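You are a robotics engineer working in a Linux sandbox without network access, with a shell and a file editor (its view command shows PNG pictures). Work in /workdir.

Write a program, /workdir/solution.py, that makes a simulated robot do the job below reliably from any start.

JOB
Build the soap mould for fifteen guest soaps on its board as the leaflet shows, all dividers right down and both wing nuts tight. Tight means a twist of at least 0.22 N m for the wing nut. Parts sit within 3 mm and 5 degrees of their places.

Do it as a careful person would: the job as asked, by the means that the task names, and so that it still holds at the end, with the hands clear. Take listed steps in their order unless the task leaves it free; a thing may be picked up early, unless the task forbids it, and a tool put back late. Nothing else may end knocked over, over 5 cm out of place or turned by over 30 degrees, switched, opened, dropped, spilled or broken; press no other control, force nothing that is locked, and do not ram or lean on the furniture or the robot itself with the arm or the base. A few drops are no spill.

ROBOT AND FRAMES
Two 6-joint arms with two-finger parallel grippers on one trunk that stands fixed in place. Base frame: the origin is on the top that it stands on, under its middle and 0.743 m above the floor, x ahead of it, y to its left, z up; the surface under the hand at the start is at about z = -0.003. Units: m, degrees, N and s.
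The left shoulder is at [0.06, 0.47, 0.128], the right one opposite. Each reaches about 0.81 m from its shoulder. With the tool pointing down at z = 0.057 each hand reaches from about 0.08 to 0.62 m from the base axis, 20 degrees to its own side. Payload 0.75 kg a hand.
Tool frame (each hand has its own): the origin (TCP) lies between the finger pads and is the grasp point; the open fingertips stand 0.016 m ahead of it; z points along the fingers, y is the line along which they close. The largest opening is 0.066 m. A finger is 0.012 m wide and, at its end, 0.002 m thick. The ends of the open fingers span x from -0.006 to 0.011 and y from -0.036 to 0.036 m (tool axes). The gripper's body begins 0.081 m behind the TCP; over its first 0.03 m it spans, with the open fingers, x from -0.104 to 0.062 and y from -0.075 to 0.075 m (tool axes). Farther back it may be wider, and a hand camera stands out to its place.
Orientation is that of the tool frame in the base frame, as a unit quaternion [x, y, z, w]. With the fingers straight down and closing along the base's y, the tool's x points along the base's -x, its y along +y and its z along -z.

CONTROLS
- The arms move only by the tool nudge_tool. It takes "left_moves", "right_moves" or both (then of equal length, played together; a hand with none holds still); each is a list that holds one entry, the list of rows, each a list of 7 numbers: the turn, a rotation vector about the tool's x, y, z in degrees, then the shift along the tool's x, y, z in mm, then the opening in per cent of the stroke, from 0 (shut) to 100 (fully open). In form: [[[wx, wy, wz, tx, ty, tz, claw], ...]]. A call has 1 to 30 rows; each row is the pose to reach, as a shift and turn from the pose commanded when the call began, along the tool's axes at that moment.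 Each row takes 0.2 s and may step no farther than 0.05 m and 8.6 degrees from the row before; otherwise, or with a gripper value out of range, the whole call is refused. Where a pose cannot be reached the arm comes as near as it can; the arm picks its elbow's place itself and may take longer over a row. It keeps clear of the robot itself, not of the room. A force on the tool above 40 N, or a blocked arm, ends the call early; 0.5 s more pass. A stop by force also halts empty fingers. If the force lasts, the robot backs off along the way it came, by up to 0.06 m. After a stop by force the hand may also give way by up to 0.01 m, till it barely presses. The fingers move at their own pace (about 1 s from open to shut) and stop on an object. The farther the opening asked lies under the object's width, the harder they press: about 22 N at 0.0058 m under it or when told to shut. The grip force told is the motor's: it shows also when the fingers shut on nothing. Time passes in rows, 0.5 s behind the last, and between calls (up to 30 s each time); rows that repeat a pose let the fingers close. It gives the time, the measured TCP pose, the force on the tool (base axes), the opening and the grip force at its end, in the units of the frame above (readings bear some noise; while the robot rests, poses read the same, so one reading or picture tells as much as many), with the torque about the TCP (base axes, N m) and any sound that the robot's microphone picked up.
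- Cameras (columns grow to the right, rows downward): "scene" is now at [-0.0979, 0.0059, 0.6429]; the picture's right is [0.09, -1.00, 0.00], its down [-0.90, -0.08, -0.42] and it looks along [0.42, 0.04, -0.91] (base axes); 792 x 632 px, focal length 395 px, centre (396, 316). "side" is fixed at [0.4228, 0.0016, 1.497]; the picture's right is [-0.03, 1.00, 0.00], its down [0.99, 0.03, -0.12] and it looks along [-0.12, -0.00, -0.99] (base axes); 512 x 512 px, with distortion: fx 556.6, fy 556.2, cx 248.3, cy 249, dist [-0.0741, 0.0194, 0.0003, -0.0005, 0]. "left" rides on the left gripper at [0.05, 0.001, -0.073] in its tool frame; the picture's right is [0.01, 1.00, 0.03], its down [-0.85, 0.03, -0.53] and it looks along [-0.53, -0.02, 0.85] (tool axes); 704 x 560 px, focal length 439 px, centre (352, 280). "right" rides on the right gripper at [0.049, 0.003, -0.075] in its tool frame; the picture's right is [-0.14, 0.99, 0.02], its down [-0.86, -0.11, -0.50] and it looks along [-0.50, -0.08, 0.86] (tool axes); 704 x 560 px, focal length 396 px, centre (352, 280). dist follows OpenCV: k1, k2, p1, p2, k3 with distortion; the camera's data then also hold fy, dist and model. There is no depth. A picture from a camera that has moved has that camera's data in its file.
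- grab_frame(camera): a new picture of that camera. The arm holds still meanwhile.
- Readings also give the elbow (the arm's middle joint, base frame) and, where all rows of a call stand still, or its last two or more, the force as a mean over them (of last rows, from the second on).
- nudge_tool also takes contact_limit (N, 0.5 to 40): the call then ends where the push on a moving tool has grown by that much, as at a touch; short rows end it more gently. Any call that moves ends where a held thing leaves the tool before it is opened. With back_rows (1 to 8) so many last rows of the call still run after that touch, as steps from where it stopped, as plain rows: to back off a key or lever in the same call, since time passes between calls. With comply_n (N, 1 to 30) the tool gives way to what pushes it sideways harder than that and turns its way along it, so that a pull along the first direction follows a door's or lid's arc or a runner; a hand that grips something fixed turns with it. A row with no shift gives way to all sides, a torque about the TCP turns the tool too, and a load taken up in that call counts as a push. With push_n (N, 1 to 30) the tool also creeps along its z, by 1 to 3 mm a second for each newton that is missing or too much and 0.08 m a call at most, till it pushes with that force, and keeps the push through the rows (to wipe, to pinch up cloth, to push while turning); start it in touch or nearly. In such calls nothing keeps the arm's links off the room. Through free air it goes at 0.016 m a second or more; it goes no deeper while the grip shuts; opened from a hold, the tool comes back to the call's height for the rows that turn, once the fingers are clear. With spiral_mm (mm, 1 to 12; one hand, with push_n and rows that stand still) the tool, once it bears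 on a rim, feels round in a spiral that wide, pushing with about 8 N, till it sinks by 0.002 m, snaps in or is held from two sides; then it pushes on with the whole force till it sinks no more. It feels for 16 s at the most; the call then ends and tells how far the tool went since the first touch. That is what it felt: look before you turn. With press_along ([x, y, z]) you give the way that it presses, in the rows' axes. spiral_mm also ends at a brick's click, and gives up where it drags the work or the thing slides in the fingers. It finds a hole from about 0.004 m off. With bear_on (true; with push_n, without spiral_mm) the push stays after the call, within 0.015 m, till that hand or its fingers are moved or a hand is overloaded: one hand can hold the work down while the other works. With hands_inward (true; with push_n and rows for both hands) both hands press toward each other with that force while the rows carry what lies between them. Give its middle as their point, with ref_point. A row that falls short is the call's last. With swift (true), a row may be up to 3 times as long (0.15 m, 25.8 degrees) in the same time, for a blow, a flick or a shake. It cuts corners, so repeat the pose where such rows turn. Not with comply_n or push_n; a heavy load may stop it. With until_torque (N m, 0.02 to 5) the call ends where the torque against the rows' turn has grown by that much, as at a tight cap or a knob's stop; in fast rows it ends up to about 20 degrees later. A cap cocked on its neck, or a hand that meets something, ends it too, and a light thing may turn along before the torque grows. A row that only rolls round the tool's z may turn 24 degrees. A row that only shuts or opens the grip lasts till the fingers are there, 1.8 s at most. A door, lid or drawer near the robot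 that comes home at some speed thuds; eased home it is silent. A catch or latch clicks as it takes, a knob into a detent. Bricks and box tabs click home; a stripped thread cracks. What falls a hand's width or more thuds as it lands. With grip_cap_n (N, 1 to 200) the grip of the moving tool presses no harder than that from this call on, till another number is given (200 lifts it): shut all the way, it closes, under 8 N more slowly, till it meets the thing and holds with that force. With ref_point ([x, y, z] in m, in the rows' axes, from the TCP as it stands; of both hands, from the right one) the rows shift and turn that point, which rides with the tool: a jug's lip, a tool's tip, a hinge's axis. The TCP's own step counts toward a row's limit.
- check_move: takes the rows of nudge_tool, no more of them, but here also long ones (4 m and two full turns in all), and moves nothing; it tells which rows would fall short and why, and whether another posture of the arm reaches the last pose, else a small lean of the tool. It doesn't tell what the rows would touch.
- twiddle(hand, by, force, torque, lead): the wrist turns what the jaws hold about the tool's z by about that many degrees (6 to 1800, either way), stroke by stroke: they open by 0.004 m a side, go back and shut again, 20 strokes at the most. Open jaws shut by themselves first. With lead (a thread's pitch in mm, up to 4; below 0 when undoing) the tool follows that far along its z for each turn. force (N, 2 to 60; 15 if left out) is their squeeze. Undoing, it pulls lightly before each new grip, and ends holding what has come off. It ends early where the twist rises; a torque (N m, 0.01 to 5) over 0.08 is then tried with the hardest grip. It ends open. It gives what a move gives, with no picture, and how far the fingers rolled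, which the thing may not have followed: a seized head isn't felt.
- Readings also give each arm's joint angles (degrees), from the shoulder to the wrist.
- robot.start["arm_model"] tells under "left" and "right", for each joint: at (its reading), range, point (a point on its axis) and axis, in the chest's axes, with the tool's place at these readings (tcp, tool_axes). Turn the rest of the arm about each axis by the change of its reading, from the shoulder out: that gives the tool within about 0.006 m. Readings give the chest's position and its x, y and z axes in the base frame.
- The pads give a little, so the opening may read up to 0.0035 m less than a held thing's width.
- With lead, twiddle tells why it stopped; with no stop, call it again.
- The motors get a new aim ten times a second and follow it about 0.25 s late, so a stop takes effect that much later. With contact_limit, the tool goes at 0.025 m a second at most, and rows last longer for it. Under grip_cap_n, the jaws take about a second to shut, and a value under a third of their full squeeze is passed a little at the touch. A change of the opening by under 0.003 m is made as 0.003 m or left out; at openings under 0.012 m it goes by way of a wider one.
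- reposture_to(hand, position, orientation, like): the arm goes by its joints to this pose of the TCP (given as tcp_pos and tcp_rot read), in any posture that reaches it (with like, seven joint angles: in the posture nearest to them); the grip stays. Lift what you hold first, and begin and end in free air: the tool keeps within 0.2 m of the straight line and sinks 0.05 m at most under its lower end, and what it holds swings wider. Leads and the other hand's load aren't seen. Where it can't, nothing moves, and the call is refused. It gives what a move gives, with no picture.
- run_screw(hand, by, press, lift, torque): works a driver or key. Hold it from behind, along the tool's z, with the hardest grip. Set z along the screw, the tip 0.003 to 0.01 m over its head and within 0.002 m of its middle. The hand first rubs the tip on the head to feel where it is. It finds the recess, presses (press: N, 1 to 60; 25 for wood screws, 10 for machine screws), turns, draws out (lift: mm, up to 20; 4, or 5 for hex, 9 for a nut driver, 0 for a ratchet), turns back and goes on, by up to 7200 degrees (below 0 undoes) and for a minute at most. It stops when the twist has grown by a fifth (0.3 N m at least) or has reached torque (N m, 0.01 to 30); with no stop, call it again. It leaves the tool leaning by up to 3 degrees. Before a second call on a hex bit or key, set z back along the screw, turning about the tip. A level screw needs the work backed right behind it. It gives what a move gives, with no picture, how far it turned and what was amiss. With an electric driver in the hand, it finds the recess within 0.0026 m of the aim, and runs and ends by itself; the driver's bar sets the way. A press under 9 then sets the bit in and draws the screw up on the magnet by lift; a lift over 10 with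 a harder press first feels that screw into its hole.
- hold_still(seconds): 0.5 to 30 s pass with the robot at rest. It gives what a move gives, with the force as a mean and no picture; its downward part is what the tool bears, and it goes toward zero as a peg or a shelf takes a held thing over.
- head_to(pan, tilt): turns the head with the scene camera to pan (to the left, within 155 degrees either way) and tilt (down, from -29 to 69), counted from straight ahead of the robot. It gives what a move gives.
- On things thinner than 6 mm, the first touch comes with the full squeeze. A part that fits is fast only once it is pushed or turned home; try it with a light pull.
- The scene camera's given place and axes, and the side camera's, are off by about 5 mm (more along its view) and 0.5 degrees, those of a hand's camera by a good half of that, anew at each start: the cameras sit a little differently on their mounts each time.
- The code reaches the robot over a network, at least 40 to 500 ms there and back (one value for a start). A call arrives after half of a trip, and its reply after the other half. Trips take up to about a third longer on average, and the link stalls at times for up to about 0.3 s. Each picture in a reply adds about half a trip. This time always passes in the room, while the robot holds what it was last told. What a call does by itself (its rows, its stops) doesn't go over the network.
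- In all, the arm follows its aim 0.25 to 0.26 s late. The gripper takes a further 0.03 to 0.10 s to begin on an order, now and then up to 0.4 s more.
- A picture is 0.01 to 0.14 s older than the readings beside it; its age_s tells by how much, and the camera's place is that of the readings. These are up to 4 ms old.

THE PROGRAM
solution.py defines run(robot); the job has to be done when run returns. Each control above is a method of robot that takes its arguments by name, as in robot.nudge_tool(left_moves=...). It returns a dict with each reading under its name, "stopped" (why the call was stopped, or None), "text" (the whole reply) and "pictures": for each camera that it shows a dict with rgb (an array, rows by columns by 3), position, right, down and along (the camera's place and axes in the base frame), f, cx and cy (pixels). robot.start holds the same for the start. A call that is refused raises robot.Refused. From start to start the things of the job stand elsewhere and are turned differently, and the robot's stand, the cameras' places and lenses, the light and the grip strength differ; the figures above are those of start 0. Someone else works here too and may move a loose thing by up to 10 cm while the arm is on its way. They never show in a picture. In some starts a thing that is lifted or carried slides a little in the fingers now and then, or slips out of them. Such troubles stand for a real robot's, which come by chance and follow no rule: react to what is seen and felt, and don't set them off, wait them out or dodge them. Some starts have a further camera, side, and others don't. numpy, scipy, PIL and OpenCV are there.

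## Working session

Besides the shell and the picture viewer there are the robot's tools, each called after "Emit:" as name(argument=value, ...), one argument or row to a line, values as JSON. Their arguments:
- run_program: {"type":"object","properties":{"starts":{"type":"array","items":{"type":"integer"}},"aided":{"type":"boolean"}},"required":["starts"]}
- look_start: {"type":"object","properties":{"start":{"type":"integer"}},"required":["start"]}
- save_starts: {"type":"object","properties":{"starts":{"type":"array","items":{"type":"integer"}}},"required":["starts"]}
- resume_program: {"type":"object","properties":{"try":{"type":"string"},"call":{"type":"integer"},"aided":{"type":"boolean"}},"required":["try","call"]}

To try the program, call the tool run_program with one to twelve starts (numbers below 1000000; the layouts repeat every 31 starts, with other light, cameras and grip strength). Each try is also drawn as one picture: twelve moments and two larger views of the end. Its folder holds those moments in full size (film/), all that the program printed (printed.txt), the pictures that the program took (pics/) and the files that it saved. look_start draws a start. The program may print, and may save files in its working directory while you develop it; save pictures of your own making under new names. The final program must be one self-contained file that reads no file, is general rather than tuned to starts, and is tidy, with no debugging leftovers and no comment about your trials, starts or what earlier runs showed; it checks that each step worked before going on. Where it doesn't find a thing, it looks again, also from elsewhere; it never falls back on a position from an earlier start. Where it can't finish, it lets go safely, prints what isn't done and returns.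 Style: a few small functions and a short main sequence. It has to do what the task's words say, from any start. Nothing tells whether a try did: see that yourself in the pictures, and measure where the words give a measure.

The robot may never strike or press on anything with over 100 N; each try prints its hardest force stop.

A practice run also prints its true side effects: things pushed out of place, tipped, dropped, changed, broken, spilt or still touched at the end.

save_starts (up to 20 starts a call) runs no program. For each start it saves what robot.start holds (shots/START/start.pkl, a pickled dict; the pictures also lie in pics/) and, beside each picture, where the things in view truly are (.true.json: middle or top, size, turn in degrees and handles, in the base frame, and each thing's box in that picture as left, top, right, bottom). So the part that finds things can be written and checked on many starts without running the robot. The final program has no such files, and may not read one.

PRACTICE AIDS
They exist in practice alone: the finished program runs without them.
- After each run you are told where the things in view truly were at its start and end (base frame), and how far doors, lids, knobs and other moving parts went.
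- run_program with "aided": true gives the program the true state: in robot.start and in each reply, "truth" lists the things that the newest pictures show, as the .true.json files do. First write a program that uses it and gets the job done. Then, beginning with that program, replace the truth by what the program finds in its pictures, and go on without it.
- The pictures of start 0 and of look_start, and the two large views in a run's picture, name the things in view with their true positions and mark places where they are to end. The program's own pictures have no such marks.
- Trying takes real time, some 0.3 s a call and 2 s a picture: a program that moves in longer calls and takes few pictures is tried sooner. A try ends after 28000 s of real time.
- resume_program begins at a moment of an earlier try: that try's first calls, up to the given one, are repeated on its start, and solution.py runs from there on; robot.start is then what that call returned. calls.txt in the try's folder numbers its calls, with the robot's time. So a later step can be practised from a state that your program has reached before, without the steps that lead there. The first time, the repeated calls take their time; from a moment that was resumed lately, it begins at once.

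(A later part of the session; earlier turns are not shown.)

```bash
cd /workdir; cat src/a_geo.py src/b_shape.py src/c_parts.py
```

```text
"""Builds the soap mould: long walls, end walls, dividers, clamp bars, wing nuts.

Every thing has a model made of convex solids. The models' edges are fitted to the pictures, which
places the things and the hands' cameras far better than the arms' readings do.
"""
from collections import namedtuple
from contextlib import suppress
from copy import copy
from itertools import product

import cv2
import numpy as np
from numpy.linalg import inv, norm
from scipy.optimize import least_squares
from scipy.spatial import ConvexHull
from scipy.spatial.transform import Rotation

MM = 1e-3
DEG = np.pi / 180


class Trouble(Exception):
    """A step did not come out as it should."""


# ---------------------------------------------------------------- poses (4 x 4 matrices)

def rotation(vector):
    return cv2.Rodrigues(np.asarray(vector, float))[0]


def rotvec(R):
    return Rotation.from_matrix(R[..., :3, :3]).as_rotvec()


def unwound(turns):
    """Rotation vectors, each written so that it lies close to the one before, also beyond half a turn."""
    for before, now in zip(turns, turns[1:]):
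        now[:] = min(now, now - 2 * np.pi * unit(now), key=lambda same: norm(same - before))
    return turns


def pose(position=(0, 0, 0), R=np.eye(3)):
    T = np.eye(4)
    T[:3, :3], T[:3, 3] = R[:3, :3], position
    return T


def shift(x=0, y=0, z=0):
    """A shift by millimetres."""
    return pose(np.array([x, y, z]) * MM)


def turn(x=0, y=0, z=0):
    """A turn by a rotation vector in degrees."""
    return pose(R=rotation(np.array([x, y, z]) * DEG))


def motion(step):
    return pose(step[:3], rotation(step[3:]))


def apply(T, points):
    return points @ T[:3, :3].T + T[:3, 3]


def gap(A, B):
    """Shift and turn that lead from pose A to pose B, in the outer axes."""
    return np.r_[B[:3, 3] - A[:3, 3], rotvec(B[:3, :3] @ A[:3, :3].T)]


def blend(A, B, share):
    step = gap(A, B) * share
    return pose(A[:3, 3] + step[:3], rotation(step[3:]) @ A[:3, :3])


def spread(x, y, z, rx, ry, rz):
    """How far a pose may be off, from millimetres and degrees."""
    return np.array([x * MM, y * MM, z * MM, rx * DEG, ry * DEG, rz * DEG])


def unit(vectors):
    return vectors / np.maximum(norm(vectors, axis=-1, keepdims=True), 1e-12)


# ---------------------------------------------------------------- models of the things

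# Colours against the table's: log brightness, red over blue, green over both.
TABLE, WOOD, PLANK, DARK_WOOD = (0, 0, 0), (.15, .85, .07), (0, .95, .06), (-.25, 1.05, .08)
MAT, PLATE, HOLE = (.4, .32, -.12), (.4, .35, 0), (-1, .85, .07)
BLACK, STEEL, UNSEEN = (-1.6, .2, 0), (np.nan, np.nan, np.nan), (-9, 0, 0)
AMPLE = 30 * MM


def box(x0, x1, y0, y1, z0, z1):
    return np.array(list(product((x0, x1), (y0, y1), (z0, z1))), float)


def rod(x, y, radius, z0, z1, sides=10):
    angles = np.arange(sides) * 2 * np.pi / sides
    return np.array([(x + radius * np.cos(a), y + radius * np.sin(a), z) for a in angles for z in (z0, z1)])


def slab(outline, half):
    return np.array([(x, y, z) for x, z in outline for y in (-half, half)], float)


def lands(half, middles, width):
    """The stretches that are left between slots."""
    ends = [-half] + [m + s * width / 2 for m in middles for s in (-1, 1)] + [half]
    return list(zip(ends[::2], ends[1::2]))


def hull(corners):
    """The face planes and the edges of a convex solid."""
    planes = ConvexHull(corners).equations
    planes = planes[np.unique(planes.round(5) + 0., axis=0, return_index=True)[1]]
    touch = (abs(corners @ planes[:, :3].T + planes[:, 3]) < 1e-7).astype(int)
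    return planes, corners[np.argwhere(np.triu(touch @ touch.T >= 2, 1))]


class Shape:
    """Convex solids, given as (colour, corners in mm), with sample points on their edges."""

    def __init__(self, solids):
        self.colours = np.array([colour for colour, _ in solids], float)
        self.corners = [corners * MM for _, corners in solids]
        low, high = np.vstack(self.corners).min(0), np.vstack(self.corners).max(0)
        self.size, self.middle, self.radius = high - low, (high + low) / 2, norm(high - low) / 2
        self.planes, edges = zip(*map(hull, self.corners))
        samples = []
        for colour, own_edges in zip(self.colours, edges):
            for a, b in own_edges:
                count = int(2.5 * np.sqrt(max(0, norm(b - a) / MM - .8)))
                samples += [(a + (b - a) * k / (count + 1), unit(b - a), colour) for k in range(1, count + 1)]
        samples = np.swapaxes(samples, 0, 1)
        self.points, self.ways, self.paints = samples[:, ~self.seam(*samples)]
        self.feelers = np.vstack([self.points, [corners.mean(0) for corners in self.corners]])

    def seam(self, points, ways, paints):
        """Which edge points lie where solids of one colour join without showing an edge."""
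        first = unit(np.cross(ways, [.31, .57, .76]))
        ring = points + .01 * MM * np.array([np.cos(a) * first + np.sin(a) * np.cross(ways, first) for a in np.arange(32) * np.pi / 16])
        inside = np.any([((ring @ planes[:, :3].T + planes[:, 3]).max(2) < 0) & (paints == colour).all(1)
                         for planes, colour in zip(self.planes, self.colours)], axis=0)
        return np.isin(inside.sum(0), (16, 32))

    def distance(self, points):
        """How near the nearest of the points comes, up to AMPLE; below zero if it lies inside."""
        points = points[(abs(points - self.middle) - self.size / 2).max(1) < AMPLE]
        if not len(points):
            return AMPLE
        return min(AMPLE, *((points @ p[:, :3].T + p[:, 3]).max(1).min() for p in self.planes))


class Body:
    def __init__(self, shape, T):
        self.shape, self.T, self.tries = shape, T, 0

    @property
    def middle(self):
        return apply(self.T, self.shape.middle)

    @property
    def points(self):
        return apply(self.T, self.shape.points)


def clearance(bodies, others):
    """The least distance between two lists of bodies, up to AMPLE."""
    least, middles = AMPLE, np.array([other.middle for other in others]).reshape(-1, 3)
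    for body in bodies:
        for other, apart in zip(others, norm(middles - body.middle, axis=1)):
            if apart < body.shape.radius + other.shape.radius + least:
                T = inv(other.T) @ body.T
                least = min(least, other.shape.distance(apply(T, body.shape.feelers)),
                            body.shape.distance(apply(inv(T), other.shape.feelers)))
    return least


def entry(planes, eye, rays):
    """Where rays from one eye enter a convex solid; infinite if they miss. Also the face."""
    slope = rays @ planes[:, :3].T
    slope[slope == 0] = 1e-12
    reach = -(planes[:, :3] @ eye + planes[:, 3]) / slope
    near = np.where(slope < 0, reach, -np.inf)
    depth = near.max(1)
    hit = (depth > 0) & (depth < np.where(slope > 0, reach, np.inf).min(1))
    return np.where(hit, depth, np.inf), near.argmax(1)


def trace(view, bodies, pixels):
    """What the model shows at these pixels: depth, colour and the surface's normal."""
    rays = view.rays(pixels)
    depth, colour = np.full(len(rays), 9.), np.zeros((len(rays), 3))
    normal = np.tile([0., 0, 1], (len(rays), 1))
    for body in bodies:
        eye, R = apply(inv(body.T), view.T[:3, 3]), body.T[:3, :3]
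        for corners, planes, paint in zip(body.shape.corners, body.shape.planes, body.shape.colours):
            spots, far = view.project(apply(body.T, corners))
            if far.max() < 0:
                continue
            low, high = (spots.min(0), spots.max(0)) if far.min() > MM else (-np.inf, np.inf)
            some = np.flatnonzero(((pixels >= low) & (pixels <= high)).all(1))
            reach, face = entry(planes, eye, rays[some] @ R)
            first = reach < depth[some]
            some = some[first]
            depth[some], colour[some], normal[some] = reach[first], paint, planes[face[first], :3] @ R.T
    return depth, colour, normal


CROSSINGS, LANES, STUDS, STUD_TOP, BOARD_HEIGHT = (-64.5, -21.5, 21.5, 64.5), (-19.5, 19.5), (-127, 127), 73, 17
BOARD = Shape([(PLANK, box(-154.3, 154.3, -87.3, 87.3, -16.2, -.5)), (MAT, box(-106, 106, -57, 57, -.02, 0))]
              + [(STEEL, rod(x, y, 3, 0, 21)) for x in (-70, 70) for y in (-67, 67)]
              + [(STEEL, rod(x, 0, 3, 0, STUD_TOP)) for x in STUDS]
              + [(UNSEEN, box(s * 154, s * 178, -13, 13, -17, -2)) for s in (-1, 1)])
LONG_WALL = Shape([(WOOD, box(-142, 142, -9, 4, 0, 45))]
                  + [(WOOD, box(a, b, 4, 9, 0, 45)) for a, b in lands(142, (-112, 112), 13)]
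                  + [(HOLE, rod(x, -1, 3.5, 45, 45.02, 14)) for x in (-70, 70)])
END_WALL = Shape([(WOOD, box(-61.5, 61.5, -6, 6, 0, 45))] + [(HOLE, box(x - 2, x + 2, 2, 6.02, -.02, 45.02)) for x in LANES])
LONG_DIVIDER = Shape([(PLATE, box(-109.5, 109.5, -1.5, 1.5, 0, 25.5))]
                     + [(PLATE, box(a, b, -1.5, 1.5, 25.5, 52)) for a, b in lands(109.5, CROSSINGS, 4)])
SHORT_DIVIDER = Shape([(PLATE, box(-56.5, 56.5, -1.5, 1.5, 26.5, 52))]
                      + [(PLATE, box(a, b, -1.5, 1.5, 0, 26.5)) for a, b in lands(56.5, LANES, 4)])
BAR = Shape([(DARK_WOOD, box(-86, 86, -12, 12, 9, 21)), (HOLE, rod(0, 0, 3.8, 21, 21.02, 14))]
            + [(DARK_WOOD, box(s * 77, s * 86, -12, 12, 0, 9)) for s in (-1, 1)])
WING = [(6, 1), (14, 6.6), (18, 13), (17.3, 19), (14.2, 20.7), (9.5, 19.4), (6, 10.5)]
NUT = Shape([(STEEL, rod(0, 0, 6.5, 0, 10.3, 14)), (BLACK, rod(0, 0, 3.1, -.02, 10.32, 12))]
            + [(STEEL, slab(np.multiply(WING, (s, 1)), 1.2)) for s in (-1, 1)])
WALLS, DIVIDERS = (LONG_WALL, END_WALL), (LONG_DIVIDER, SHORT_DIVIDER)
RACK_BLOCK, RACK_FLOOR = (PLANK, box(-50, 50, -109, 109, 0, 18)), 4
RACK_SLOTS = list(zip([LONG_DIVIDER] * 2 + [SHORT_DIVIDER] * 4, range(90, -91, -36)))
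RACK = Shape([RACK_BLOCK])
FULL_RACK = Shape([(STEEL, RACK_BLOCK[1])] + [(PLATE, box(-.5, .5, -.5, .5, 0, 1) * shape.size / MM + [0, y, RACK_FLOOR])
                                              for shape, y in RACK_SLOTS])
LEAFLET = Shape([(PLATE, np.r_[box(-210, 210, 0, 1, 1, 1), box(-210, 210, 191, 192, 264, 264)][::2])])
JAR = Shape([(STEEL, rod(0, 0, 37, 0, 82, 12)), (WOOD, rod(0, 0, 28, 92, 113, 12))])
FOOT_PLATE = Shape([(UNSEEN, box(-200, 108, -112, 112, 0, 7))])
PEDESTAL = Shape([(UNSEEN, rod(0, 0, 75, 0, 85)), (UNSEEN, rod(0, 0, 58, 85, 150))])
MAST = Shape([(UNSEEN, rod(0, 0, 55, 0, 40)), (UNSEEN, np.r_[rod(0, 0, 35, 0, 0), rod(-60, 0, 35, 400, 400)][::2])])
FINGER = Shape([(BLACK, np.r_[box(-1.2, 8.9, 0, 1.6, 17.2, 17.2), box(-19.6, 19, 5, 24.3, -34, -34)][::2]),
                (UNSEEN, np.r_[box(-19.6, 19, 4, 20, -33, -33)[::2], box(-28, 28, 0, 23, -58, -80)])])
HAND = Shape([(UNSEEN, box(-24, 22, -75, 75, -106, -80)), (UNSEEN, box(22, 62, -13, 13, -100, -80)),
              (UNSEEN, box(-106, 20, -24, 24, -150, -97)), (UNSEEN, rod(0, 0, 44, -228, -135, 8))])
LINK = Shape([(UNSEEN, rod(0, 0, 38, 0, 300, 6))])
```

```bash
cd /workdir; cat src/d_fit.py src/d_zfind.py
```

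```text
# ---------------------------------------------------------------- fitting models to pictures

def sample(image, pixels):
    """The picture's values at an array of pixel positions."""
    flat = pixels.reshape(-1, 2).astype(np.float32)
    padded = np.resize(flat, (len(flat) // 1000 + 1, 1000, 2))
    values = cv2.remap(image, padded, None, cv2.INTER_LINEAR, borderMode=cv2.BORDER_REPLICATE)
    return values.reshape(-1, *image.shape[2:])[:len(flat)].reshape(pixels.shape[:-1] + image.shape[2:])


def tones(rgb):
    """Log brightness, red over blue, green over both."""
    return np.log(rgb + 8.) @ np.float32([[1 / 3, 1, -.5], [1 / 3, 0, 1], [1 / 3, -1, -.5]])


def camera_pose(picture):
    axes = np.c_[picture['right'], picture['down'], picture['along']]
    return pose(picture['position'], Rotation.from_matrix(axes).as_matrix())


class View:
    """A picture with the pose of its camera."""

    def __init__(self, picture, T):
        self.T, self.f = T, picture['f']
        self.centre = np.array([picture['cx'], picture['cy']]) - .5
        self.rgb = cv2.GaussianBlur(np.asarray(picture['rgb'], np.float32), (0, 0), .7)

    def project(self, points):
        local = (points - self.T[:3, 3]) @ self.T[:3, :3]
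        return local[..., :2] / np.maximum(local[..., 2:], MM) * self.f + self.centre, local[..., 2]

    def pixel(self, point):
        """The width of a pixel at this point."""
        return max(.05, self.project(point)[1]) / self.f

    def rays(self, pixels):
        return np.c_[(pixels - self.centre) / self.f, np.ones(len(pixels))] @ self.T[:3, :3].T

    def shows(self, pixels):
        return ((pixels > 3) & (pixels < 2 * self.centre - 3)).all(-1)


class Edges:
    """The points of the bodies' edges that a view should show, with the contrast to expect."""

    def __init__(self, view, bodies, others):
        owner = np.concatenate([np.full(len(b.shape.points), k) for k, b in enumerate(bodies)])
        points = np.vstack([apply(b.T, b.shape.points) for b in bodies])
        ways = np.vstack([b.shape.ways @ b.T[:3, :3].T for b in bodies])
        pixels, far = view.project(points)
        along = view.project(points + ways * 1e-5)[0] - pixels
        seen = view.shows(pixels) & (far > .02) & (norm(along, axis=1) * far / view.f > .25e-5)
        owner, points, pixels, far, along = (a[seen] for a in (owner, points, pixels, far, unit(along)))
        across = along @ [[0, 1], [-1, 0]]
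        probes = pixels + np.array([-2.2, -.03, .03, 2.2])[:, None, None] * across
        depth, colour, normal = (a.reshape(4, len(points), *a.shape[1:])
                                 for a in trace(view, [*bodies, *others], probes.reshape(-1, 2)))
        colour[..., 0] -= .38 * (1 - np.clip(normal[..., 2], 0, 1))
        alike = (abs(np.diff(np.nan_to_num(colour[..., 1], nan=5), axis=0)) < .01) \
            & ((normal[1:] * normal[:-1]).sum(2) > .75) & ~(abs(np.diff(colour[..., 0], axis=0)) > .3)
        keep = (abs(depth[1:3].min(0) - far) < .6 * MM) & ~(colour[..., 0] < -5).any(0) \
            & (~alike[1] | (abs(depth[1] - depth[2]) > 5 * MM))
        self.view = view
        self.owner, self.points, self.pixels, self.far = owner[keep], points[keep], pixels[keep], far[keep]
        self.across, self.along, self.contrast = across[keep], along[keep], (colour[2] - colour[1])[keep]
        self.plain = (abs(np.nan_to_num(self.contrast, nan=1)) > [.35, .25, .1]).any(1)
        self.worth = np.where(alike[0] & alike[2], 1, .2)[keep] * np.where(self.plain, 1, .3)

    def search(self, reach):
        """Finds the picture's edges of fitting contrast within reach pixels of each point."""
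        steps = np.arange(-reach - 1.5, reach + 1.6, .5)
        line = self.pixels[:, None] + steps[:, None] * self.across[:, None]
        rgb = sum(sample(self.view.rgb, line + k * self.along[:, None]) for k in (-1.2, 0, 1.2)) / 3
        slope = norm(rgb[:, 2:] - rgb[:, :-2], axis=2)
        change = tones(rgb[:, 4:]) - tones(rgb[:, :-4])
        want = np.nan_to_num(self.contrast)[:, None]
        coloured = abs(want[..., 1]) > .4
        right = np.where(coloured, change[..., 1] * np.sign(want[..., 1]) > .15 * abs(change[..., 0]),
                         (abs(want[..., 0]) < .4) | (change[..., 0] * want[..., 0] > 0))
        right |= (abs(want[..., 1]) > .8) & (change[..., 0] * np.sign(want[..., 1]) > .6)  # in deep shadow the table has no hue
        before, here, after = slope[:, :-2], slope[:, 1:-1], slope[:, 2:]
        size = norm(change * [1, .7, 1], axis=2) ** 2
        self.strength = size / (size + .1 ** 2) * (right & (here > before) & (here >= after))
        self.offset = steps[2:-2] + .25 * np.clip((before - after) / np.minimum(before - 2 * here + after, -1e-6), -1, 1)

    def match(self, moved, width):
        """The edge nearest to each moved point, and how far it is believed."""
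        belief = self.strength / (1 + ((self.offset - moved[:, None]) / width) ** 2) ** 2
        rows, best = np.arange(len(belief)), belief.argmax(1)
        return self.offset[rows, best], belief[rows, best]

    def slopes(self, bodies, groups):
        """How many pixels each point moves across its edge when a group moves by its spread."""
        view = self.view
        lean = -((self.pixels - view.centre) * self.across).sum(1) / view.f
        push = np.c_[self.across, lean] @ view.T[:3, :3].T * (view.f / self.far)[:, None]
        columns = []
        for group in groups:
            sign = np.array([b in group.members for b in bodies], float)[self.owner] - (view in group.members)
            R, lever = group.T[:3, :3], self.points - group.T[:3, 3]
            columns.append(np.c_[push @ R, np.cross(lever, push) @ R] * sign[:, None] * group.spread)
        return np.hstack(columns)


class Group:
    """Bodies and views that a fit may move as one, about the frame T."""

    def __init__(self, members, T, spread):
        self.members, self.T, self.spread = members, T, spread

    def move(self, step):
        change = self.T @ motion(step * self.spread) @ inv(self.T)
        for member in (self, *self.members):
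            member.T = change @ member.T


def fit(views, bodies, groups, others=(), reaches=(8, 3)):
    """Moves the groups until the bodies' edges lie on the pictures' edges; others only hide things.

    Gives for each body the share of its plain edge points that found an edge, and their number.
    """
    total = np.zeros(6 * len(groups))
    for reach in reaches:
        sets = [Edges(view, bodies, others) for view in views]
        slopes = [edges.slopes(bodies, groups) for edges in sets]
        J, worth = np.vstack(slopes), np.concatenate([edges.worth for edges in sets])
        for edges in sets:
            edges.search(reach)
        step = np.zeros_like(total)
        for width in np.geomspace(reach, max(.7, reach / 8), 10):
            found, belief = np.hstack([edges.match(s @ step, width) for edges, s in zip(sets, slopes)])
            weighted = J.T * (belief * worth / max(.7, width / 2) ** 2)
            step = np.linalg.solve(weighted @ J + np.eye(len(step)), weighted @ found - total)
        total += step
        for group, part in zip(groups, step.reshape(-1, 6)):
            group.move(part)
    belief = np.concatenate([edges.match(s @ step, 1.5)[1] for edges, s in zip(sets, slopes)])
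    owner = np.concatenate([edges.owner for edges in sets])
    count = np.bincount(owner, worth, len(bodies))
    return np.bincount(owner, worth * (belief > .2), len(bodies)) / np.maximum(count, 1), count


# ---------------------------------------------------------------- finding things

def outline(view, bodies):
    """The pixels that these bodies cover."""
    mask = np.zeros(view.rgb.shape[:2], np.uint8)
    for body in bodies:
        for corners in body.shape.corners:
            spots, far = view.project(apply(body.T, corners))
            if far.min() > 2 * MM:
                cv2.fillConvexPoly(mask, cv2.convexHull(spots.round().astype(np.int32)), 1)
    return mask > 0


def spots_of(poses, points):
    """The points under each of many poses."""
    return np.einsum('kij,nj->kni', poses[:, :3, :3], points, optimize=True) + poses[:, None, :3, 3]


def scatter(x, y, step, angle, angle_step):
    """Level poses in even steps, shifted by up to x and y millimetres and turned by up to angle degrees."""
    shifts = np.array([shift(*offset) for offset in product(np.arange(-x, x + .1, step), np.arange(-y, y + .1, step))])
    return (shifts[:, None] @ [turn(z=yaw) for yaw in np.arange(-angle, angle + .1, angle_step)]).reshape(-1, 4, 4)


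def grown(mask, pixels):
    return cv2.dilate(mask.astype(np.uint8), cv2.getStructuringElement(cv2.MORPH_ELLIPSE, (2 * pixels + 1,) * 2)) > 0


def table_top(bare):
    """The convex area that the larger patches of bare table span."""
    _, labels, facts, _ = cv2.connectedComponentsWithStats((~grown(~bare, 2)).astype(np.uint8))
    large = (labels > 0) & (facts[labels, 4] >= facts[1:, 4].max(initial=0) / 20)
    top = np.zeros(bare.shape, np.uint8)
    if large.any():
        cv2.fillConvexPoly(top, cv2.convexHull(cv2.findNonZero(large.astype(np.uint8))), 1)
    return top > 0


def specks(mask, size):
    """The patches of a mask that are about as long as size, in pixels."""
    _, labels, facts, _ = cv2.connectedComponentsWithStats(grown(mask, max(1, round(size / 25))).astype(np.uint8))
    length = facts[:, 2:4].max(1)
    return (labels > 0) & ((length > size / 3) & (length < 1.7 * size) & (facts[:, 4] > size ** 2 / 14))[labels]


def unlike(shape, poses, count):
    """Of ranked poses, the first few that differ from each other, and as many again at other places."""
    ends = spots_of(poses, shape.middle + np.outer([-.5, .5], shape.size * [1, 0, 0]))
    scale, chosen = np.clip(shape.size / 10, 4 * MM, 15 * MM), []
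    differing, elsewhere = np.ones((2, len(poses)), bool)
    for left in [differing] * count + [elsewhere] * count:
        for k in np.flatnonzero(left)[:1]:
            chosen.append(k)
            for order in [ends[k]] if shape is NUT else [ends[k], ends[k, ::-1]]:
                differing &= norm((ends - order) @ poses[k, :3, :3] / scale, axis=2).max(1) > 1
            elsewhere &= norm((ends - ends[k]).mean(1), axis=1) > .04
    return chosen


def screens(shape, things):
    """The things that may hide some of a shape in a fit. A nut has to show whole, as a sliver of it fits to anything."""
    return [] if shape is NUT else things


class Clues:
    """Where a picture shows wood, something pale or anything but the table, and where it has edges."""

    def __init__(self, view, known):
        self.view, self.known = view, known
        tone = tones(view.rgb)
        lit = tone[..., 0] > np.percentile(tone[..., 0], 90) - 1.1
        table = np.median(tone[lit & (tone[..., 1] <= np.percentile(tone[lit, 1], 20))], axis=0)
        light, warm, _ = np.moveaxis(tone - table, -1, 0)
        black = (light < -.75) & (warm < .6)
        kinds = [warm > .5, (warm > .13) & (warm < .7), (warm > .13) | (light > .35)]
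        bare = ~kinds[2] & ~black
        self.top = ~grown(~table_top(bare & lit), 3)
        covered = outline(view, known)
        hidden = black | (covered & ~kinds[0]) | outline(view, [body for body in known if body.shape.colours[0, 1] > .5])
        self.kinds = np.float32([np.where(hidden, .5, kind) for kind in kinds])
        dx, dy = (cv2.Sobel(tone, -1, *order, scale=.25) for order in ((1, 0), (0, 1)))
        steps = [((dy * np.cos(a) - dx * np.sin(a)) ** 2).sum(2) for a in np.arange(8) * np.pi / 8]
        whole = (dx ** 2 + dy ** 2).sum(2)
        self.edges = np.float32([(step / (whole + .07 ** 2)) ** 3 for step in steps])
        self.odd, self.sharp = (mask & ~grown(covered, 3) for mask in (~bare, whole > .2 ** 2))

    def likely(self, shape, across):
        """Where the middle of a shape may show that is so many pixels across."""
        if shape is JAR:
            return self.odd
        if shape is not NUT:
            return (self.kinds[2] > .6) & self.top
        seeds = self.sharp if across > 45 else specks(self.odd, across)
        return grown(seeds, round(across / 7)) & self.top

    def rate(self, maps, shape, poses, count):
        """How well colours and edges bear out each pose, judged by so many of the shape's points."""
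        usable = np.flatnonzero(~(shape.paints[:, 0] < -5))
        some = np.random.default_rng(0).permutation(usable)[:count]
        kind = np.select([shape.paints[some, 1] > .5, shape.paints[some, 2] < 0], [0, 1], 2)
        pixels = self.view.project(spots_of(poses, shape.points[some]))[0]
        along = self.view.project(spots_of(poses, shape.points[some] + MM * shape.ways[some]))[0] - pixels
        slant = np.round(np.arctan2(along[..., 1], along[..., 0]) * 8 / np.pi).astype(int) % 8
        shown = self.view.shows(pixels)
        u, v = np.moveaxis(np.where(shown[..., None], pixels + .5, 0).astype(int), -1, 0)
        return np.where(shown, maps[kind, v, u] * (1 + maps[3 + slant, v, u]), .5).mean(1)

    def guesses(self, shape, rest, near, radius):
        """Poses of a shape that lies like rest, turned any way, within radius of near; the likeliest first."""
        pixel = self.view.pixel(near)
        step = max(1.5 * pixel, shape.radius / 40, MM)
        grid = np.mgrid[-radius:radius:step, -radius:radius:step].reshape(2, -1).T
        grid = grid[(norm(grid, axis=1) < radius) & (grid[:, 0] + near[0] > -.07)] + near[:2]
        grid = np.c_[grid, np.full(len(grid), apply(rest, shape.middle)[2])]
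        spots = self.view.project(grid)[0]
        grid = grid[self.view.shows(spots) & (sample(np.float32(self.likely(shape, 2 * shape.radius / pixel)), spots) > .5)]
        grid = grid[trace(self.view, self.known, self.view.project(grid)[0])[0] > self.view.project(grid)[1]]
        turns = about(2, np.linspace(0, 2 * np.pi, 2 * int(2 * shape.radius / step), endpoint=False)) @ rest[:3, :3]
        poses = np.tile(np.eye(4, dtype=np.float32), (len(grid), len(turns), 1, 1))
        poses[..., :3, :3], poses[..., :3, 3] = turns, grid[:, None] - turns @ shape.middle
        return self.rank(shape, poses.reshape(-1, 4, 4), step / pixel)

    def rank(self, shape, poses, blur):
        """The likeliest of poses that lie about blur pixels apart, and their scores."""
        slack = cv2.getStructuringElement(cv2.MORPH_ELLIPSE, (2 * round(.6 * blur) + 1,) * 2)
        maps = np.array([cv2.GaussianBlur(cv2.dilate(m, slack), (0, 0), .5 * blur) for m in (*self.kinds, *self.edges)])
        for count, kept in ((8, 50000), (40, 5000), (300, 5000)):
            scores = np.concatenate([self.rate(maps, shape, some, count) for some in np.array_split(poses, len(poses) // 20000 + 1)])
            poses = poses[np.argsort(-scores)[:kept]]
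        return poses.astype(float), np.sort(scores)[::-1]

    def find(self, shape, rests, near, radius, tries=5):
        """The body of this shape that fits the picture best, and the share of its edges that were found."""
        found, reach = [(0, 0, None)], max(4, round(4 * MM / self.view.pixel(near)))
        for rest in rests:
            poses, scores = self.guesses(shape, rest, near, radius)
            for k in unlike(shape, poses, tries):
                body = Body(shape, poses[k])
                if clearance([body], self.known) > -6 * MM:
                    group = Group([body], pose(body.middle), spread(3, 3, 2, 0, 0, .17 / shape.radius))
                    share, count = fit([self.view], [body], [group], screens(shape, self.known), (reach, 3, 2))
                    found.append((share[0] * scores[k] * (count[0] > 15), share[0], body))
        _, share, body = max(found, key=lambda entry: entry[0])
        return body, share
```

```bash
cd /workdir; cat src/g_look.py
```

```text
# ---------------------------------------------------------------- looking

WORK_AREA, BACK_OF_TABLE = (np.array([.25, 0, 0]), .68), (np.array([.7, -.45, 0]), .3)  # middle and radius
STOCK = {LONG_WALL: 2, BAR: 2, END_WALL: 2, LONG_DIVIDER: 2, SHORT_DIVIDER: 4, JAR: 2, NUT: 2}


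def viewpoints(arm, target, distances, elevations, rolls=(0, 180), aims=(17,)):
    """Postures that show the target aim degrees off the tool's axis, each with its azimuth, elevation and distance."""
    choices = np.array(list(product(range(0, 360, 15), elevations, distances, rolls, aims)), float)
    azimuth, elevation, _, roll, aim = choices.T * DEG
    sight = about(2, azimuth) @ about(1, np.pi / 2 + elevation) @ about(2, roll)
    T = np.tile(np.eye(4), (len(choices), 1, 1))
    T[:, :3, :3] = sight @ about(1, aim)
    T[:, :3, 3] = target - sight[..., 2] * choices[:, 2:3] - T[:, :3, :3] @ arm.mount[:3, 3]
    joints = arm.solve(T)
    reached = np.isfinite(strain(joints)) & (norm((T[:, :3, 3] - arm.shoulder)[:, :2], axis=1) > .18)
    return joints[reached], choices[reached, :3].T


def find_fixtures(cell, view):
    """Finds the board, which gives the table's height, then the leaflet and the rack with its dividers."""
    poses, _ = Clues(view, []).guesses(BOARD, shift(z=BOARD_HEIGHT), WORK_AREA[0], .4)
    if not len(poses):
        return False
    board = Body(BOARD, poses[0] @ turn(z=0 if poses[0, 1, 0] > 0 else 180))
    if fit([view], [board], [Group([board], board.T, spread(5, 5, 8, 0, 0, 2))], (), (6, 3, 2))[0][0] < .6:
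        return False
    cell.board, cell.mould, cell.table = board, [board], board.T[2, 3] - BOARD_HEIGHT * MM
    upright = [pose((0, 0, cell.table))]
    cell.fixtures = [Body(MAST, upright[0])] + [Body(shape, pose([*arm.shoulder[:2], cell.table]))
                                                for shape in (FOOT_PLATE, PEDESTAL) for arm in cell.arms]
    behind = board.T @ shift(0, -230, -BOARD_HEIGHT) @ turn(z=180) @ scatter(300, 110, 5, 30, 1)
    cell.fixtures.append(Body(LEAFLET, Clues(view, cell.things()).rank(LEAFLET, behind, 2)[0][0]))
    rack, share = Clues(view, cell.things()).find(FULL_RACK, upright, *WORK_AREA, tries=12)
    if share < .45:
        return False
    cell.fixtures.append(Body(RACK, rack.T))
    cell.loose = [Body(shape, rack.T @ shift(0, y, RACK_FLOOR)) for shape, y in RACK_SLOTS]
    return True


def rests(cell, shape, fallen=False):
    """The ways in which a part stands on the table, or lies there once it has fallen."""
    rolls = (0, 90, 117) if shape is NUT else (0, 90, 180, 270) if fallen else (0,)
    if shape.size[1] < 5 * MM:
        rolls = (0, 90) * fallen
    return [pose((0, 0, cell.table - apply(turn(x=roll), shape.points)[:, 2].min()), turn(x=roll)) for roll in rolls]


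def rest_of(cell, shape, T):
    return max(rests(cell, shape), key=lambda rest: rest[2, :3] @ T[2, :3])


def missing(cell, shape):
    return sum(body.shape is shape for body in cell.things()) < STOCK[shape]


def take_stock(cell, view, shape, ways, near, radius):
    """Adds the parts of a shape that this view shows resting in one of these ways, unless they are known or have proved false."""
    ghosts = [a for a in cell.letdowns if sum(norm(a.middle - b.middle) < .02 for b in cell.letdowns) > 1]
    while ways and missing(cell, shape):
        body, share = Clues(view, cell.things() + cell.hands() + ghosts).find(shape, ways, near, radius)
        if len(ways) > 1 and cell.setbacks or share < .75: note('find', share, body and body.middle / MM, body and body.T[:3, 2])
        if share < .75:
            break
        cell.loose.append(body)


def survey(cell):
    """Finds everything on the table with the head's camera."""
    for pan in (0, -15, 15, -30, 30):
        view = cell.overview(pan)
        if find_fixtures(cell, view):
            break
    else:
        raise Trouble('the board or the rack is not to be seen')
    for shape in STOCK:
        take_stock(cell, view, shape, rests(cell, shape), *(BACK_OF_TABLE if shape is JAR else WORK_AREA))


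def search(cell, shape):
    """Looks for parts that have gone astray: with the head, then with the hands, beginning where one was last missed."""
    ways = rests(cell, shape, fallen=True)
    for pan in (0, 40, -40):
        if missing(cell, shape):
            for arm in cell.arms:
                arm.park()
            take_stock(cell, cell.overview(pan), shape, ways, *WORK_AREA)
    spots = np.array(list(product((.14, .27, .4), np.linspace(-.6, .6, 9), [cell.table])))
    for spot in spots[np.argsort(norm(spots - ([cell.board] + cell.letdowns)[-1].middle, axis=1))]:
        arm = cell.nearest(spot)
        postures, _ = viewpoints(arm, spot, (.3, .34), (70, 85))
        if missing(cell, shape) and len(postures):
            arm.other.park()
            take_stock(cell, go_and_see(arm, postures, strain(postures)), shape, ways, spot, .15)


def fit_mount(arm, views):
    """Finds how the camera sits on the hand from the outline of the fingers, which all its pictures share."""
    light = tones(np.max([view.rgb for view in views], axis=0))[..., 0]
    view, pair = copy(views[0]), fingers(np.eye(4), arm.opening)
    view.T = arm.mount
    dark = light < np.median(light[outline(view, pair)]) + .7
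    group = Group([view], arm.mount, spread(2, 2, 3, .15, .15, .15))
    view.rgb = cv2.GaussianBlur(np.float32(np.where(dark[..., None], [30] * 3, [150] * 3)), (0, 0), 1)
    fit([view], pair, [group], (), (30, 16, 8))
    view.rgb = np.mean([view.rgb for view in views], axis=0)
    fit([view], pair, [group], (), (4, 2))
    arm.mount = view.T


def fit_offsets(arm, views, readings):
    """Finds the errors of the joints' readings and of the shoulder's place that explain where the camera was."""
    def misses(errors):
        cameras = forward(arm.told_shoulder + errors[6:], np.array(readings) + errors[:6]) @ arm.mount
        gaps = [gap(T, view.T) / spread(1, 1, 1.5, .15, .15, .15) for T, view in zip(cameras, views)]
        return np.r_[np.ravel(gaps), errors[:6] / (3 * DEG), errors[6:] / (10 * MM)]
    errors = least_squares(misses, np.zeros(9), loss='soft_l1', f_scale=2).x
    arm.usual_offsets = arm.offsets = errors[:6]
    arm.shoulder = arm.told_shoulder + errors[6:]


def calibrate(arm):
    """Looks at the board from postures far apart to learn where the hand truly is."""
    board, views, readings = arm.cell.board, [], []
    arm.other.park()
    postures, _ = viewpoints(arm, board.T[:3, 3], (.26, .32, .38), (40, 55, 70, 85), (0, 90, 180, 270))
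    tips = forward(arm.shoulder, postures)[:, :3, 3]
    postures = postures[(strain(postures) < .15) & (tips[:, 2] > .16) & (tips[:, 0] < board.T[0, 3] + .08) & (tips[:, 0] > .16)]
    novelty = 1 / (1 + norm(postures - np.median(postures, axis=0), axis=1)) + 99
    for _ in range(14):
        joints = postures[novelty.argmax()]
        novelty = np.minimum(novelty, norm((postures - joints) * [1, 1, 1, .5, 1, .3], axis=1))
        if arm.room(joints) < AMPLE:
            continue
        arm.travel(joints)
        view = arm.view()
        for T in Clues(view, []).guesses(BOARD, board.T, board.T[:3, 3], .09)[0][:1]:
            view.T = board.T @ turn(z=0 if T[1, 0] > 0 else 180) @ inv(T) @ view.T
        share, count = fit([view], [board], [Group([view], board.T, spread(10, 10, 20, 4, 4, 3))], arm.bodies()[:2], (28, 18, 10, 5, 2))
        if share[0] > .7 and count[0] > 150:
            views.append(view)
            readings.append(arm.told_joints)
            fit_offsets(arm, views, readings)
        if len(views) == 7:
            break
    if len(views) < 3:
        raise Trouble(f'the {arm.side} camera does not make out the board')
    fit_mount(arm, views)
    fit_offsets(arm, views, readings)


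def levelled(cell, T):
    """A nut's pose without its lean: a lying one may rest on a wing, but the fingers have to close level."""
    rest = rest_of(cell, NUT, T)
    R, pads = T[:3, :3] @ rest[:3, :3].T, shift(z=12)
    return pose((T @ pads)[:3, 3], about(2, np.arctan2(R[1, 0] - R[0, 1], R[0, 0] + R[1, 1])) @ rest[:3, :3]) @ inv(pads)


def best_fit(arm, view, part, poses, least=.6):
    """Fits a loose part to a close view, starting from each of these poses. Tells whether it is there."""
    reach, outcomes, nut = max(4, round(3 * MM / view.pixel(part.middle))), [(0, part.T)], part.shape is NUT
    for trial in (Body(part.shape, T) for T in poses):
        groups = [Group([trial], pose(trial.middle), spread(3, 3, 2, .3, .3, 4 if nut else 1.5))]
        groups += [Group([trial], trial.T, spread(0, 0, 0, .5, 0, 4))] * nut
        share, count = fit([view], [trial], groups, screens(part.shape, arm.cell.things(part)) + arm.bodies()[:2], (reach, 4, 2))
        outcomes.append((share[0] * (count[0] > (60 if nut else 15)) - 2 * norm(trial.middle - part.middle), trial.T))
    share, T = max(outcomes, key=lambda outcome: outcome[0])
    if share < least + .15: note('best_fit', share, least)
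    best_fit.dbg = share - least, T
    if share > least:
        part.T = levelled(arm.cell, T) if nut else T
    return share > least


def nearby(part, along, across):
    """Poses round about a part's own, up to so many millimetres along and across it."""
    level, angle = pose(part.middle, about(2, np.arctan2(part.T[1, 0], part.T[0, 0]))), 1.5 * MM / part.shape.radius / DEG
    return level @ scatter(along, across, 1.5, 3 * angle, angle) @ inv(level) @ part.T


def relocate(arm, view, part):
    """Finds a loose part again close to where it was, and which way round it is. Tells whether it is there."""
    clues = Clues(view, arm.bodies()[:2])
    if part.shape is NUT:
        ways = rests(arm.cell, NUT)
        guesses = [clues.guesses(NUT, rest, part.middle, .025)[0] for rest in (*ways, ways[1] @ turn(z=16), ways[1] @ turn(z=-16))]
        guesses.append(clues.rank(NUT, nearby(part, 6, 6), MM / view.pixel(part.middle))[0])
        clutter = sample(np.float32(clues.odd | clues.sharp), view.project(part.middle + rod(0, 0, 36, -5, 10, 40) * MM)[0]).mean()
        least = .48 + min(.3, .7 * clutter)  # on the bare table, whose colour its sides may mirror, half the outline will do
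        return best_fit(arm, view, part, [part.T] + [poses[k] for poses in guesses for k in unlike(NUT, poses, 4)], least)
    poses = [clues.rank(part.shape, nearby(part, 33, 12) @ turn(z=flip), 1.5 * MM / view.pixel(part.middle))[0][0] for flip in (0, 180)]
    return best_fit(arm, view, part, [T @ turn(z=flip) for T in poses for flip in (0, 180)])


def go_and_see(arm, postures, costs):
    """Takes a picture from the cheapest of these postures that is free."""
    for k in np.argsort(costs + arm.cell.whim(len(costs)))[:150]:
        if arm.room(postures[k]) > 20 * MM:
            arm.travel(postures[k], None if arm.load else OPEN)
            return arm.view()
    raise Trouble(f'the {arm.side} hand has no place to look from')


def inspect(cell, part):
    """Looks at a loose part from close by and from its side. Tells whether it is there."""
    arm, distance = cell.nearest(part.middle), .17 + part.shape.size[0] / 4
    arm.other.park()
    arm.offsets = arm.usual_offsets
    postures, (azimuth, elevation, distance) = viewpoints(arm, part.middle, (distance, distance + .04), (55, 70, 85))
    tips = forward(arm.shoulder, postures)[:, :3, 3]
    lengthwise = abs(np.cos(azimuth * DEG) * part.T[0, 0] + np.sin(azimuth * DEG) * part.T[1, 0])
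    costs = (strain(postures) + lengthwise * (part.shape is not NUT) + elevation / 60 + 10 * distance
             + 9 * (tips[:, 0] > max(.42, part.middle[0])))
    return relocate(arm, go_and_see(arm, postures, costs), part)


def right_way_up(cell, part):
    """A fallen wall looks the same upside down, but it has toppled about its length from where it was lost."""
    lost = [body for body in cell.letdowns if body.shape is part.shape and body.tries]
    if part.shape in WALLS and lost and part.T[2, 2] < .5 and part.T[:3, 0] @ lost[-1].T[:3, 0] < 0:
        part.T = part.T @ pose(2 * part.shape.middle) @ turn(y=180)
    return part


def pick_out(cell, place):
    """A loose part for this place, found afresh from close by."""
    goal = (cell.board.T @ place.poses[0])[:3, 3]
    for _ in range(4):
        search(cell, place.shape)
        parts = [body for body in cell.loose if body.shape is place.shape]
        if not parts:
            break
        begun = [body for body in parts if norm((body.middle - goal)[:2]) < .03]
        part = min(begun or parts, key=lambda body: norm(body.middle - goal) + .15 * (body.tries - body.T[2, 2]))
        if not (part.shape is NUT and part.tries > 2) and inspect(cell, part):
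            return right_way_up(cell, part)
        note('LETDOWN', part.middle / MM)
        cell.loose.remove(part)
        cell.letdowns.append(part)
        cell.setbacks += 1
    cell.letdowns.clear()
    raise Trouble(f'no {place.name} is to be found')
```

```bash
cd /workdir; cat src/e_kin.py src/f_arm.py
```

```text
# ---------------------------------------------------------------- the arms

UPPER_ARM, FOREARM, HAND_LENGTH, ELBOW_SET = np.hypot(.3, .06), .3, .1998, np.arctan(.2)
LOWEST, HIGHEST = np.array([-165, -95, 26, -130, 10, -171]) * DEG, np.array([165, 66, 172, 130, 123, 171]) * DEG


def about(axis, angles):
    cross, angles = np.cross(np.eye(3), np.eye(3)[axis]), np.asarray(angles)[..., None, None]
    return np.eye(3) + np.sin(angles) * cross + (1 - np.cos(angles)) * (cross @ cross)


def forward(shoulder, joints):
    """The tool's pose at these joint angles."""
    swing, lift, elbow, twist, bend, roll = np.moveaxis(joints, -1, 0)
    plane = about(2, swing)
    forearm = plane @ about(1, lift + elbow)
    T = np.zeros(swing.shape + (4, 4)) + np.eye(4)
    T[..., :3, :3] = forearm @ about(2, twist) @ about(1, bend) @ about(2, roll)
    T[..., :3, 3] = (shoulder + UPPER_ARM * (plane @ about(1, lift + ELBOW_SET))[..., 2]
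                     + FOREARM * forearm[..., 2] + HAND_LENGTH * T[..., :3, 2])
    return T


def inverse(shoulder, T):
    """The joint angles for a pose; out of reach, the elbow comes out straight."""
    x, y, z = np.moveaxis(T[..., :3, 3] - HAND_LENGTH * T[..., :3, 2] - shoulder, -1, 0)
    fold = np.arccos(np.clip((x * x + y * y + z * z - UPPER_ARM ** 2 - FOREARM ** 2) / (2 * UPPER_ARM * FOREARM), -1, 1))
    swing, elbow = np.arctan2(y, x), fold + ELBOW_SET
    lift = (np.arctan2(np.hypot(x, y), z) - ELBOW_SET
            - np.arctan2(FOREARM * np.sin(fold), UPPER_ARM + FOREARM * np.cos(fold)))
    W = np.swapaxes(about(2, swing) @ about(1, lift + elbow), -1, -2) @ T[..., :3, :3]
    return np.stack([swing, lift, elbow, np.arctan2(W[..., 1, 2], W[..., 0, 2]),
                     np.arccos(np.clip(W[..., 2, 2], -1, 1)), np.arctan2(W[..., 2, 1], -W[..., 2, 0])], -1)


def wrist_radius(joints):
    lift, elbow = joints[..., 1], joints[..., 2]
    return UPPER_ARM * np.sin(lift + ELBOW_SET) + FOREARM * np.sin(lift + elbow)


def strain(joints):
    """How awkward a posture is; infinite beyond the joints' ranges or with the wrist above the shoulder."""
    margin = np.minimum(joints - LOWEST, HIGHEST - joints) / (np.array([30, 10, 25, 70, 25, 20]) * DEG)
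    margin = np.concatenate([margin, (wrist_radius(joints)[..., None] - .1) / .08], axis=-1)
    return np.where(margin.min(-1) > 0, (np.maximum(0, 1 - margin) ** 2).sum(-1), np.inf)


OPEN, EMPTY, MIRROR = 66, 1, np.diag([1., -1, 1, 1])
HOME = np.array([0, -20, 95, 0, 105, 0]) * DEG


def fingers(T, opening):
    return [Body(FINGER, T @ side @ shift(y=opening / 2)) for side in (np.eye(4), MIRROR)]


class Arm:
    """One arm. Its poses and joint angles are true ones: the readings plus what the cameras found amiss."""

    def __init__(self, cell, side):
        self.cell, self.side = cell, side
        self.told_shoulder = self.shoulder = np.array([.06, .47 if side == 'left' else -.47, .128])
        self.usual_offsets = self.offsets = np.zeros(6)
        self.mount = inv(self.told_pose) @ camera_pose(cell.first[side])
        self.sent, self.sure = None, False  # the joint angles last commanded, and whether they are known exactly
        self.lead = np.zeros(6)  # what the command needs beyond the usual
        self.claw, self.load, self.grip = OPEN, None, None

    def read(self, name):
        return self.cell.reading[f'{self.side}_{name}']

    @property
    def told_pose(self):
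        return pose(self.read('tcp_pos'), Rotation.from_quat(self.read('tcp_rot')).as_matrix())

    @property
    def told_joints(self):
        return inverse(self.told_shoulder, self.told_pose)

    @property
    def joints(self):
        return self.told_joints + self.offsets

    @property
    def T(self):
        return forward(self.shoulder, self.joints)

    @property
    def opening(self):
        return self.read('opening') / MM

    @property
    def other(self):
        return next(arm for arm in self.cell.arms if arm is not self)

    def solve(self, T):
        return inverse(self.shoulder, T)

    def bodies(self, joints=None, opening=None):
        """Two fingers, the hand and the forearm."""
        joints = self.joints if joints is None else joints
        T = forward(self.shoulder, joints)
        forearm = forward(self.shoulder, joints * [1, 1, 1, 0, 0, 0]) @ pose((0, 0, -FOREARM - HAND_LENGTH))
        return fingers(T, self.opening if opening is None else opening) + [Body(HAND, T), Body(LINK, forearm)]

    def room(self, joints):
        """How far the arm and its load would be from everything else."""
        moving = self.bodies(joints)
        if self.load:
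            moving.append(Body(self.load.shape, forward(self.shoulder, joints) @ self.grip))
        return self.cell.room(moving, self.other.bodies(), self.load)

    def rows(self, commands, claw):
        """The argument that takes the tool through these commanded joint angles."""
        steps = inv(forward(self.told_shoulder, self.sent)) @ forward(self.told_shoulder, np.array(commands))
        moves = np.c_[unwound(rotvec(steps)) / DEG, steps[:, :3, 3] / MM, np.full(len(steps), min(claw / OPEN, 1) * 100)]
        return {f'{self.side}_moves': [moves.tolist()]}

    def allowed(self, joints):
        """Whether the robot lets the hand come this near to its mast and its shoulder."""
        corners = apply(forward(self.shoulder, joints), np.vstack([[0, 0, 0], *HAND.corners]))[:, :2]
        if norm(corners, axis=1).min() > .08 and norm(corners - self.shoulder[:2], axis=1).min() > .16:
            return True
        above = np.r_[joints[0], HOME[1:5], joints[5]]
        path = [*np.linspace(self.sent, above, 8)[1:], *np.linspace(above, self.command(joints), 5)[1:]]
        return "robot's body" not in self.cell.robot.check_move(**self.rows(path, 52))['text']

    def send(self, commands, claw=None):
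        """Plays commanded joint angles, putting in rows where a step is too long."""
        self.claw, rows = self.claw if claw is None else claw, []
        for before, after in zip([self.sent, *commands], commands):
            poses = forward(self.told_shoulder, np.linspace(before, after, 5))
            step = 4 * max(max(norm(g[:3]) / .04, norm(g[3:]) / (7.5 * DEG)) for g in map(gap, poses, poses[1:]))
            rows += list(np.linspace(before, after, int(step) + 2)[1:])
        for first in range(0, len(rows), 30):
            self.cell.call('nudge_tool', **self.rows(rows[first:first + 30], self.claw))
            self.sent = rows[first:first + 30][-1]
            self.cell.check_hands()

    def command(self, joints, ways=0):
        """The command that brings joints here that move these ways; it is ahead by what gravity and friction take."""
        heights = forward(0, joints + 1e-4 * np.eye(7, 6))[:, 2] @ [0, 0, -.12, 1]
        lever = (heights[6] - heights[:6]) / 1e-4 * (1 + (1200 * self.load.shape.size.prod() if self.load else 0))
        gravity = [0, .16, -.16, 0, 0, 0] - lever * [0, 3.1, .7, 5.4, 3.1, 0]
        friction = [.15, .19, .42, .17, .2, .18] + abs(lever) * [0, 1.8, .1, 0, 0, 0]
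        return joints - self.offsets + self.lead + (gravity + ways * friction) * DEG

    def drive(self, path, claw=None):
        """Goes through these joint angles."""
        commands = [self.sent]
        for start, end in zip([self.joints, *path], path):
            ways = np.sign((end - start).round(5))
            first = self.command(start, ways)
            commands += [first] * int(abs(first - commands[-1]).max() > .5 * DEG) + [self.command(end, ways)]
        self.send(commands[1:] + commands[-1:] * 2, claw)

    def dither(self, goal, chosen=1):
        """Shakes the chosen joints less and less about their goal, so that friction lets them rest there."""
        self.send([self.command(goal + share * chosen * .2 * DEG, np.clip(share, -1, 1) * chosen)
                   for share in (3, -3, 2.2, -1.5, 1, -.7, .4, -.2, 0, 0)])
        self.lead = self.lead + .4 * np.clip(goal - self.joints, -.5 * DEG, .5 * DEG)

    def line(self, goal, step=.02, **options):
        """Takes the tool straight to a pose."""
        start = self.T
        count = int(norm(gap(start, goal) * [1, 1, 1, .15, .15, .15]) / step) + 1
        self.drive([self.solve(blend(start, goal, (k + 1) / count)) for k in range(count)], **options)

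    def creep(self, goal):
        """Takes the tool to a pose, the last of the way in small steps, and no farther than to a firm touch."""
        start = self.T
        way = max(norm(gap(start, goal)[:3]) / MM, 6)
        self.line(blend(start, goal, 1 - 6 / way), .004)
        free = self.read('force')[2]
        for left in (4, 2, 0):
            self.line(blend(start, goal, 1 - left / way))
            if self.read('force')[2] > min(free + 10, 20):
                self.drive([self.joints])
                break

    def route(self, goal):
        """Joint angles on a free way to the goal: direct, in an arch, or by way of the rest posture."""
        start, routes, best = self.joints, [], (0, None)
        for first, last in ((0, 0), (8, 8), (0, 20), (20, 0), (20, 20), (35, 35)):
            routes.append([start, start - [0, first * DEG, 0, 0, 0, 0], goal - [0, last * DEG, 0, 0, 0, 0], goal])
        routes += [[*r[:2], np.r_[start[0], HOME[1:5], start[5]], np.r_[goal[0], HOME[1:5], goal[5]], *r[2:]] for r in routes]
        for stations in routes:
            if wrist_radius(np.array(stations)).min() < .06:
                continue
            path = np.vstack([np.linspace(a, b, int(np.ceil(norm((b - a) * [1, 1, 1, .5, .5, .4]) / (3.5 * DEG))) + 1)[1:]
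                              for a, b in zip(stations, stations[1:])])
            widening = 2 * MM * np.arange(-1, len(path) - 1)
            wanted = np.minimum(self.room(start) + widening, self.room(goal) + widening[::-1]).clip(max=20 * MM)
            least = (wanted - 4 * MM).clip(max=4 * MM)
            freedom = np.min((list(map(self.room, path)) - least) / (wanted - least), initial=1)
            best = max(best, (freedom, path), key=lambda pair: pair[0])
            if freedom >= 1:
                break
        if best[1] is None:
            raise Trouble(f'the {self.side} arm has no free way')
        return best[1]

    def travel(self, goal, claw=None):
        path, self.lead = self.route(goal), np.zeros(6)
        self.drive(path if len(path) else [goal], claw)

    def park(self):
        """Goes to the rest posture; if the command is in doubt, it is set anew there."""
        self.offsets = self.usual_offsets
        if self.sent is not None and abs(self.joints - HOME).max() > 8 * DEG:
            self.travel(HOME)
        if not self.sure:
            T, signs = forward(self.told_shoulder, HOME), [-1, 1, 1, -1, 1, -1] if self.side == 'left' else 1
            self.cell.call('reposture_to', hand=self.side, position=T[:3, 3].tolist(),
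                           orientation=Rotation.from_matrix(T[:3, :3]).as_quat().tolist(),
                           like=np.insert(HOME * signs / DEG, 2, 0).tolist())
            self.sent, self.sure = HOME, True

    def set_claw(self, claw):
        self.send([self.sent] * 4, claw)

    def view(self):
        return View(self.cell.picture(self.side), self.T @ self.mount)

    def seen_at(self, view):
        """Takes over the pose that a fit has found for this hand's camera."""
        self.offsets = self.solve(view.T @ inv(self.mount)) - self.told_joints


class Cell:
    """The robot, and what it knows of the things on the table."""

    def __init__(self, robot):
        self.robot, self.reading, self.first = robot, robot.start, robot.start['pictures']
        self.arms = [Arm(self, side) for side in ('left', 'right')]
        self.table, self.board = 0, None
        self.mould, self.loose, self.fixtures = [], [], []
        self.letdowns = []  # parts that were not there on a close look
        self.setbacks, self.chance = 0, np.random.default_rng(0)

    def call(self, control, **arguments):
        try:
            self.reading = getattr(self.robot, control)(**arguments)
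        except self.robot.Refused as refusal:
            raise Trouble(f'a move was refused: {refusal}')
        for arm in self.arms:
            if arm.load and arm.opening > EMPTY:
                arm.load.T = arm.T @ arm.grip

    def check_hands(self):
        """Makes sure that the last move ran to its end and that nothing has slipped out of the fingers."""
        emptied = [arm for arm in self.arms if arm.load and arm.opening <= EMPTY]
        for arm in emptied:
            arm.load = None
        if self.reading['stopped'] or 'out of reach' in self.reading['text']:
            for arm in self.arms:
                arm.sent, arm.sure = arm.command(arm.joints), False
            raise Trouble(self.reading['stopped'] or 'a pose was out of reach')
        if emptied:
            raise Trouble('the part has slipped out of the fingers')

    def whim(self, count):
        """Chance costs, so that what has failed is tried again in another way."""
        return self.chance.random(count) * min(self.setbacks, 4) / 2

    def nearest(self, point):
        return min(self.arms, key=lambda arm: norm(arm.shoulder - point))

    def picture(self, camera):
        return self.robot.grab_frame(camera=camera)['pictures'][camera]

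    def overview(self, pan=0):
        self.call('head_to', pan=pan, tilt=64)
        picture = self.picture('scene')
        return View(picture, camera_pose(picture))

    def things(self, *apart):
        return [body for body in self.mould + self.loose + self.fixtures if body not in apart]

    def hands(self):
        return [body for arm in self.arms for body in arm.bodies()]

    def room(self, bodies, extra=(), apart=None):
        """How far these bodies are from the table and the things, apart from one."""
        return min(min(body.points[:, 2].min() for body in bodies) - self.table,
                   clearance(bodies, [*self.things(apart), *extra]))
```

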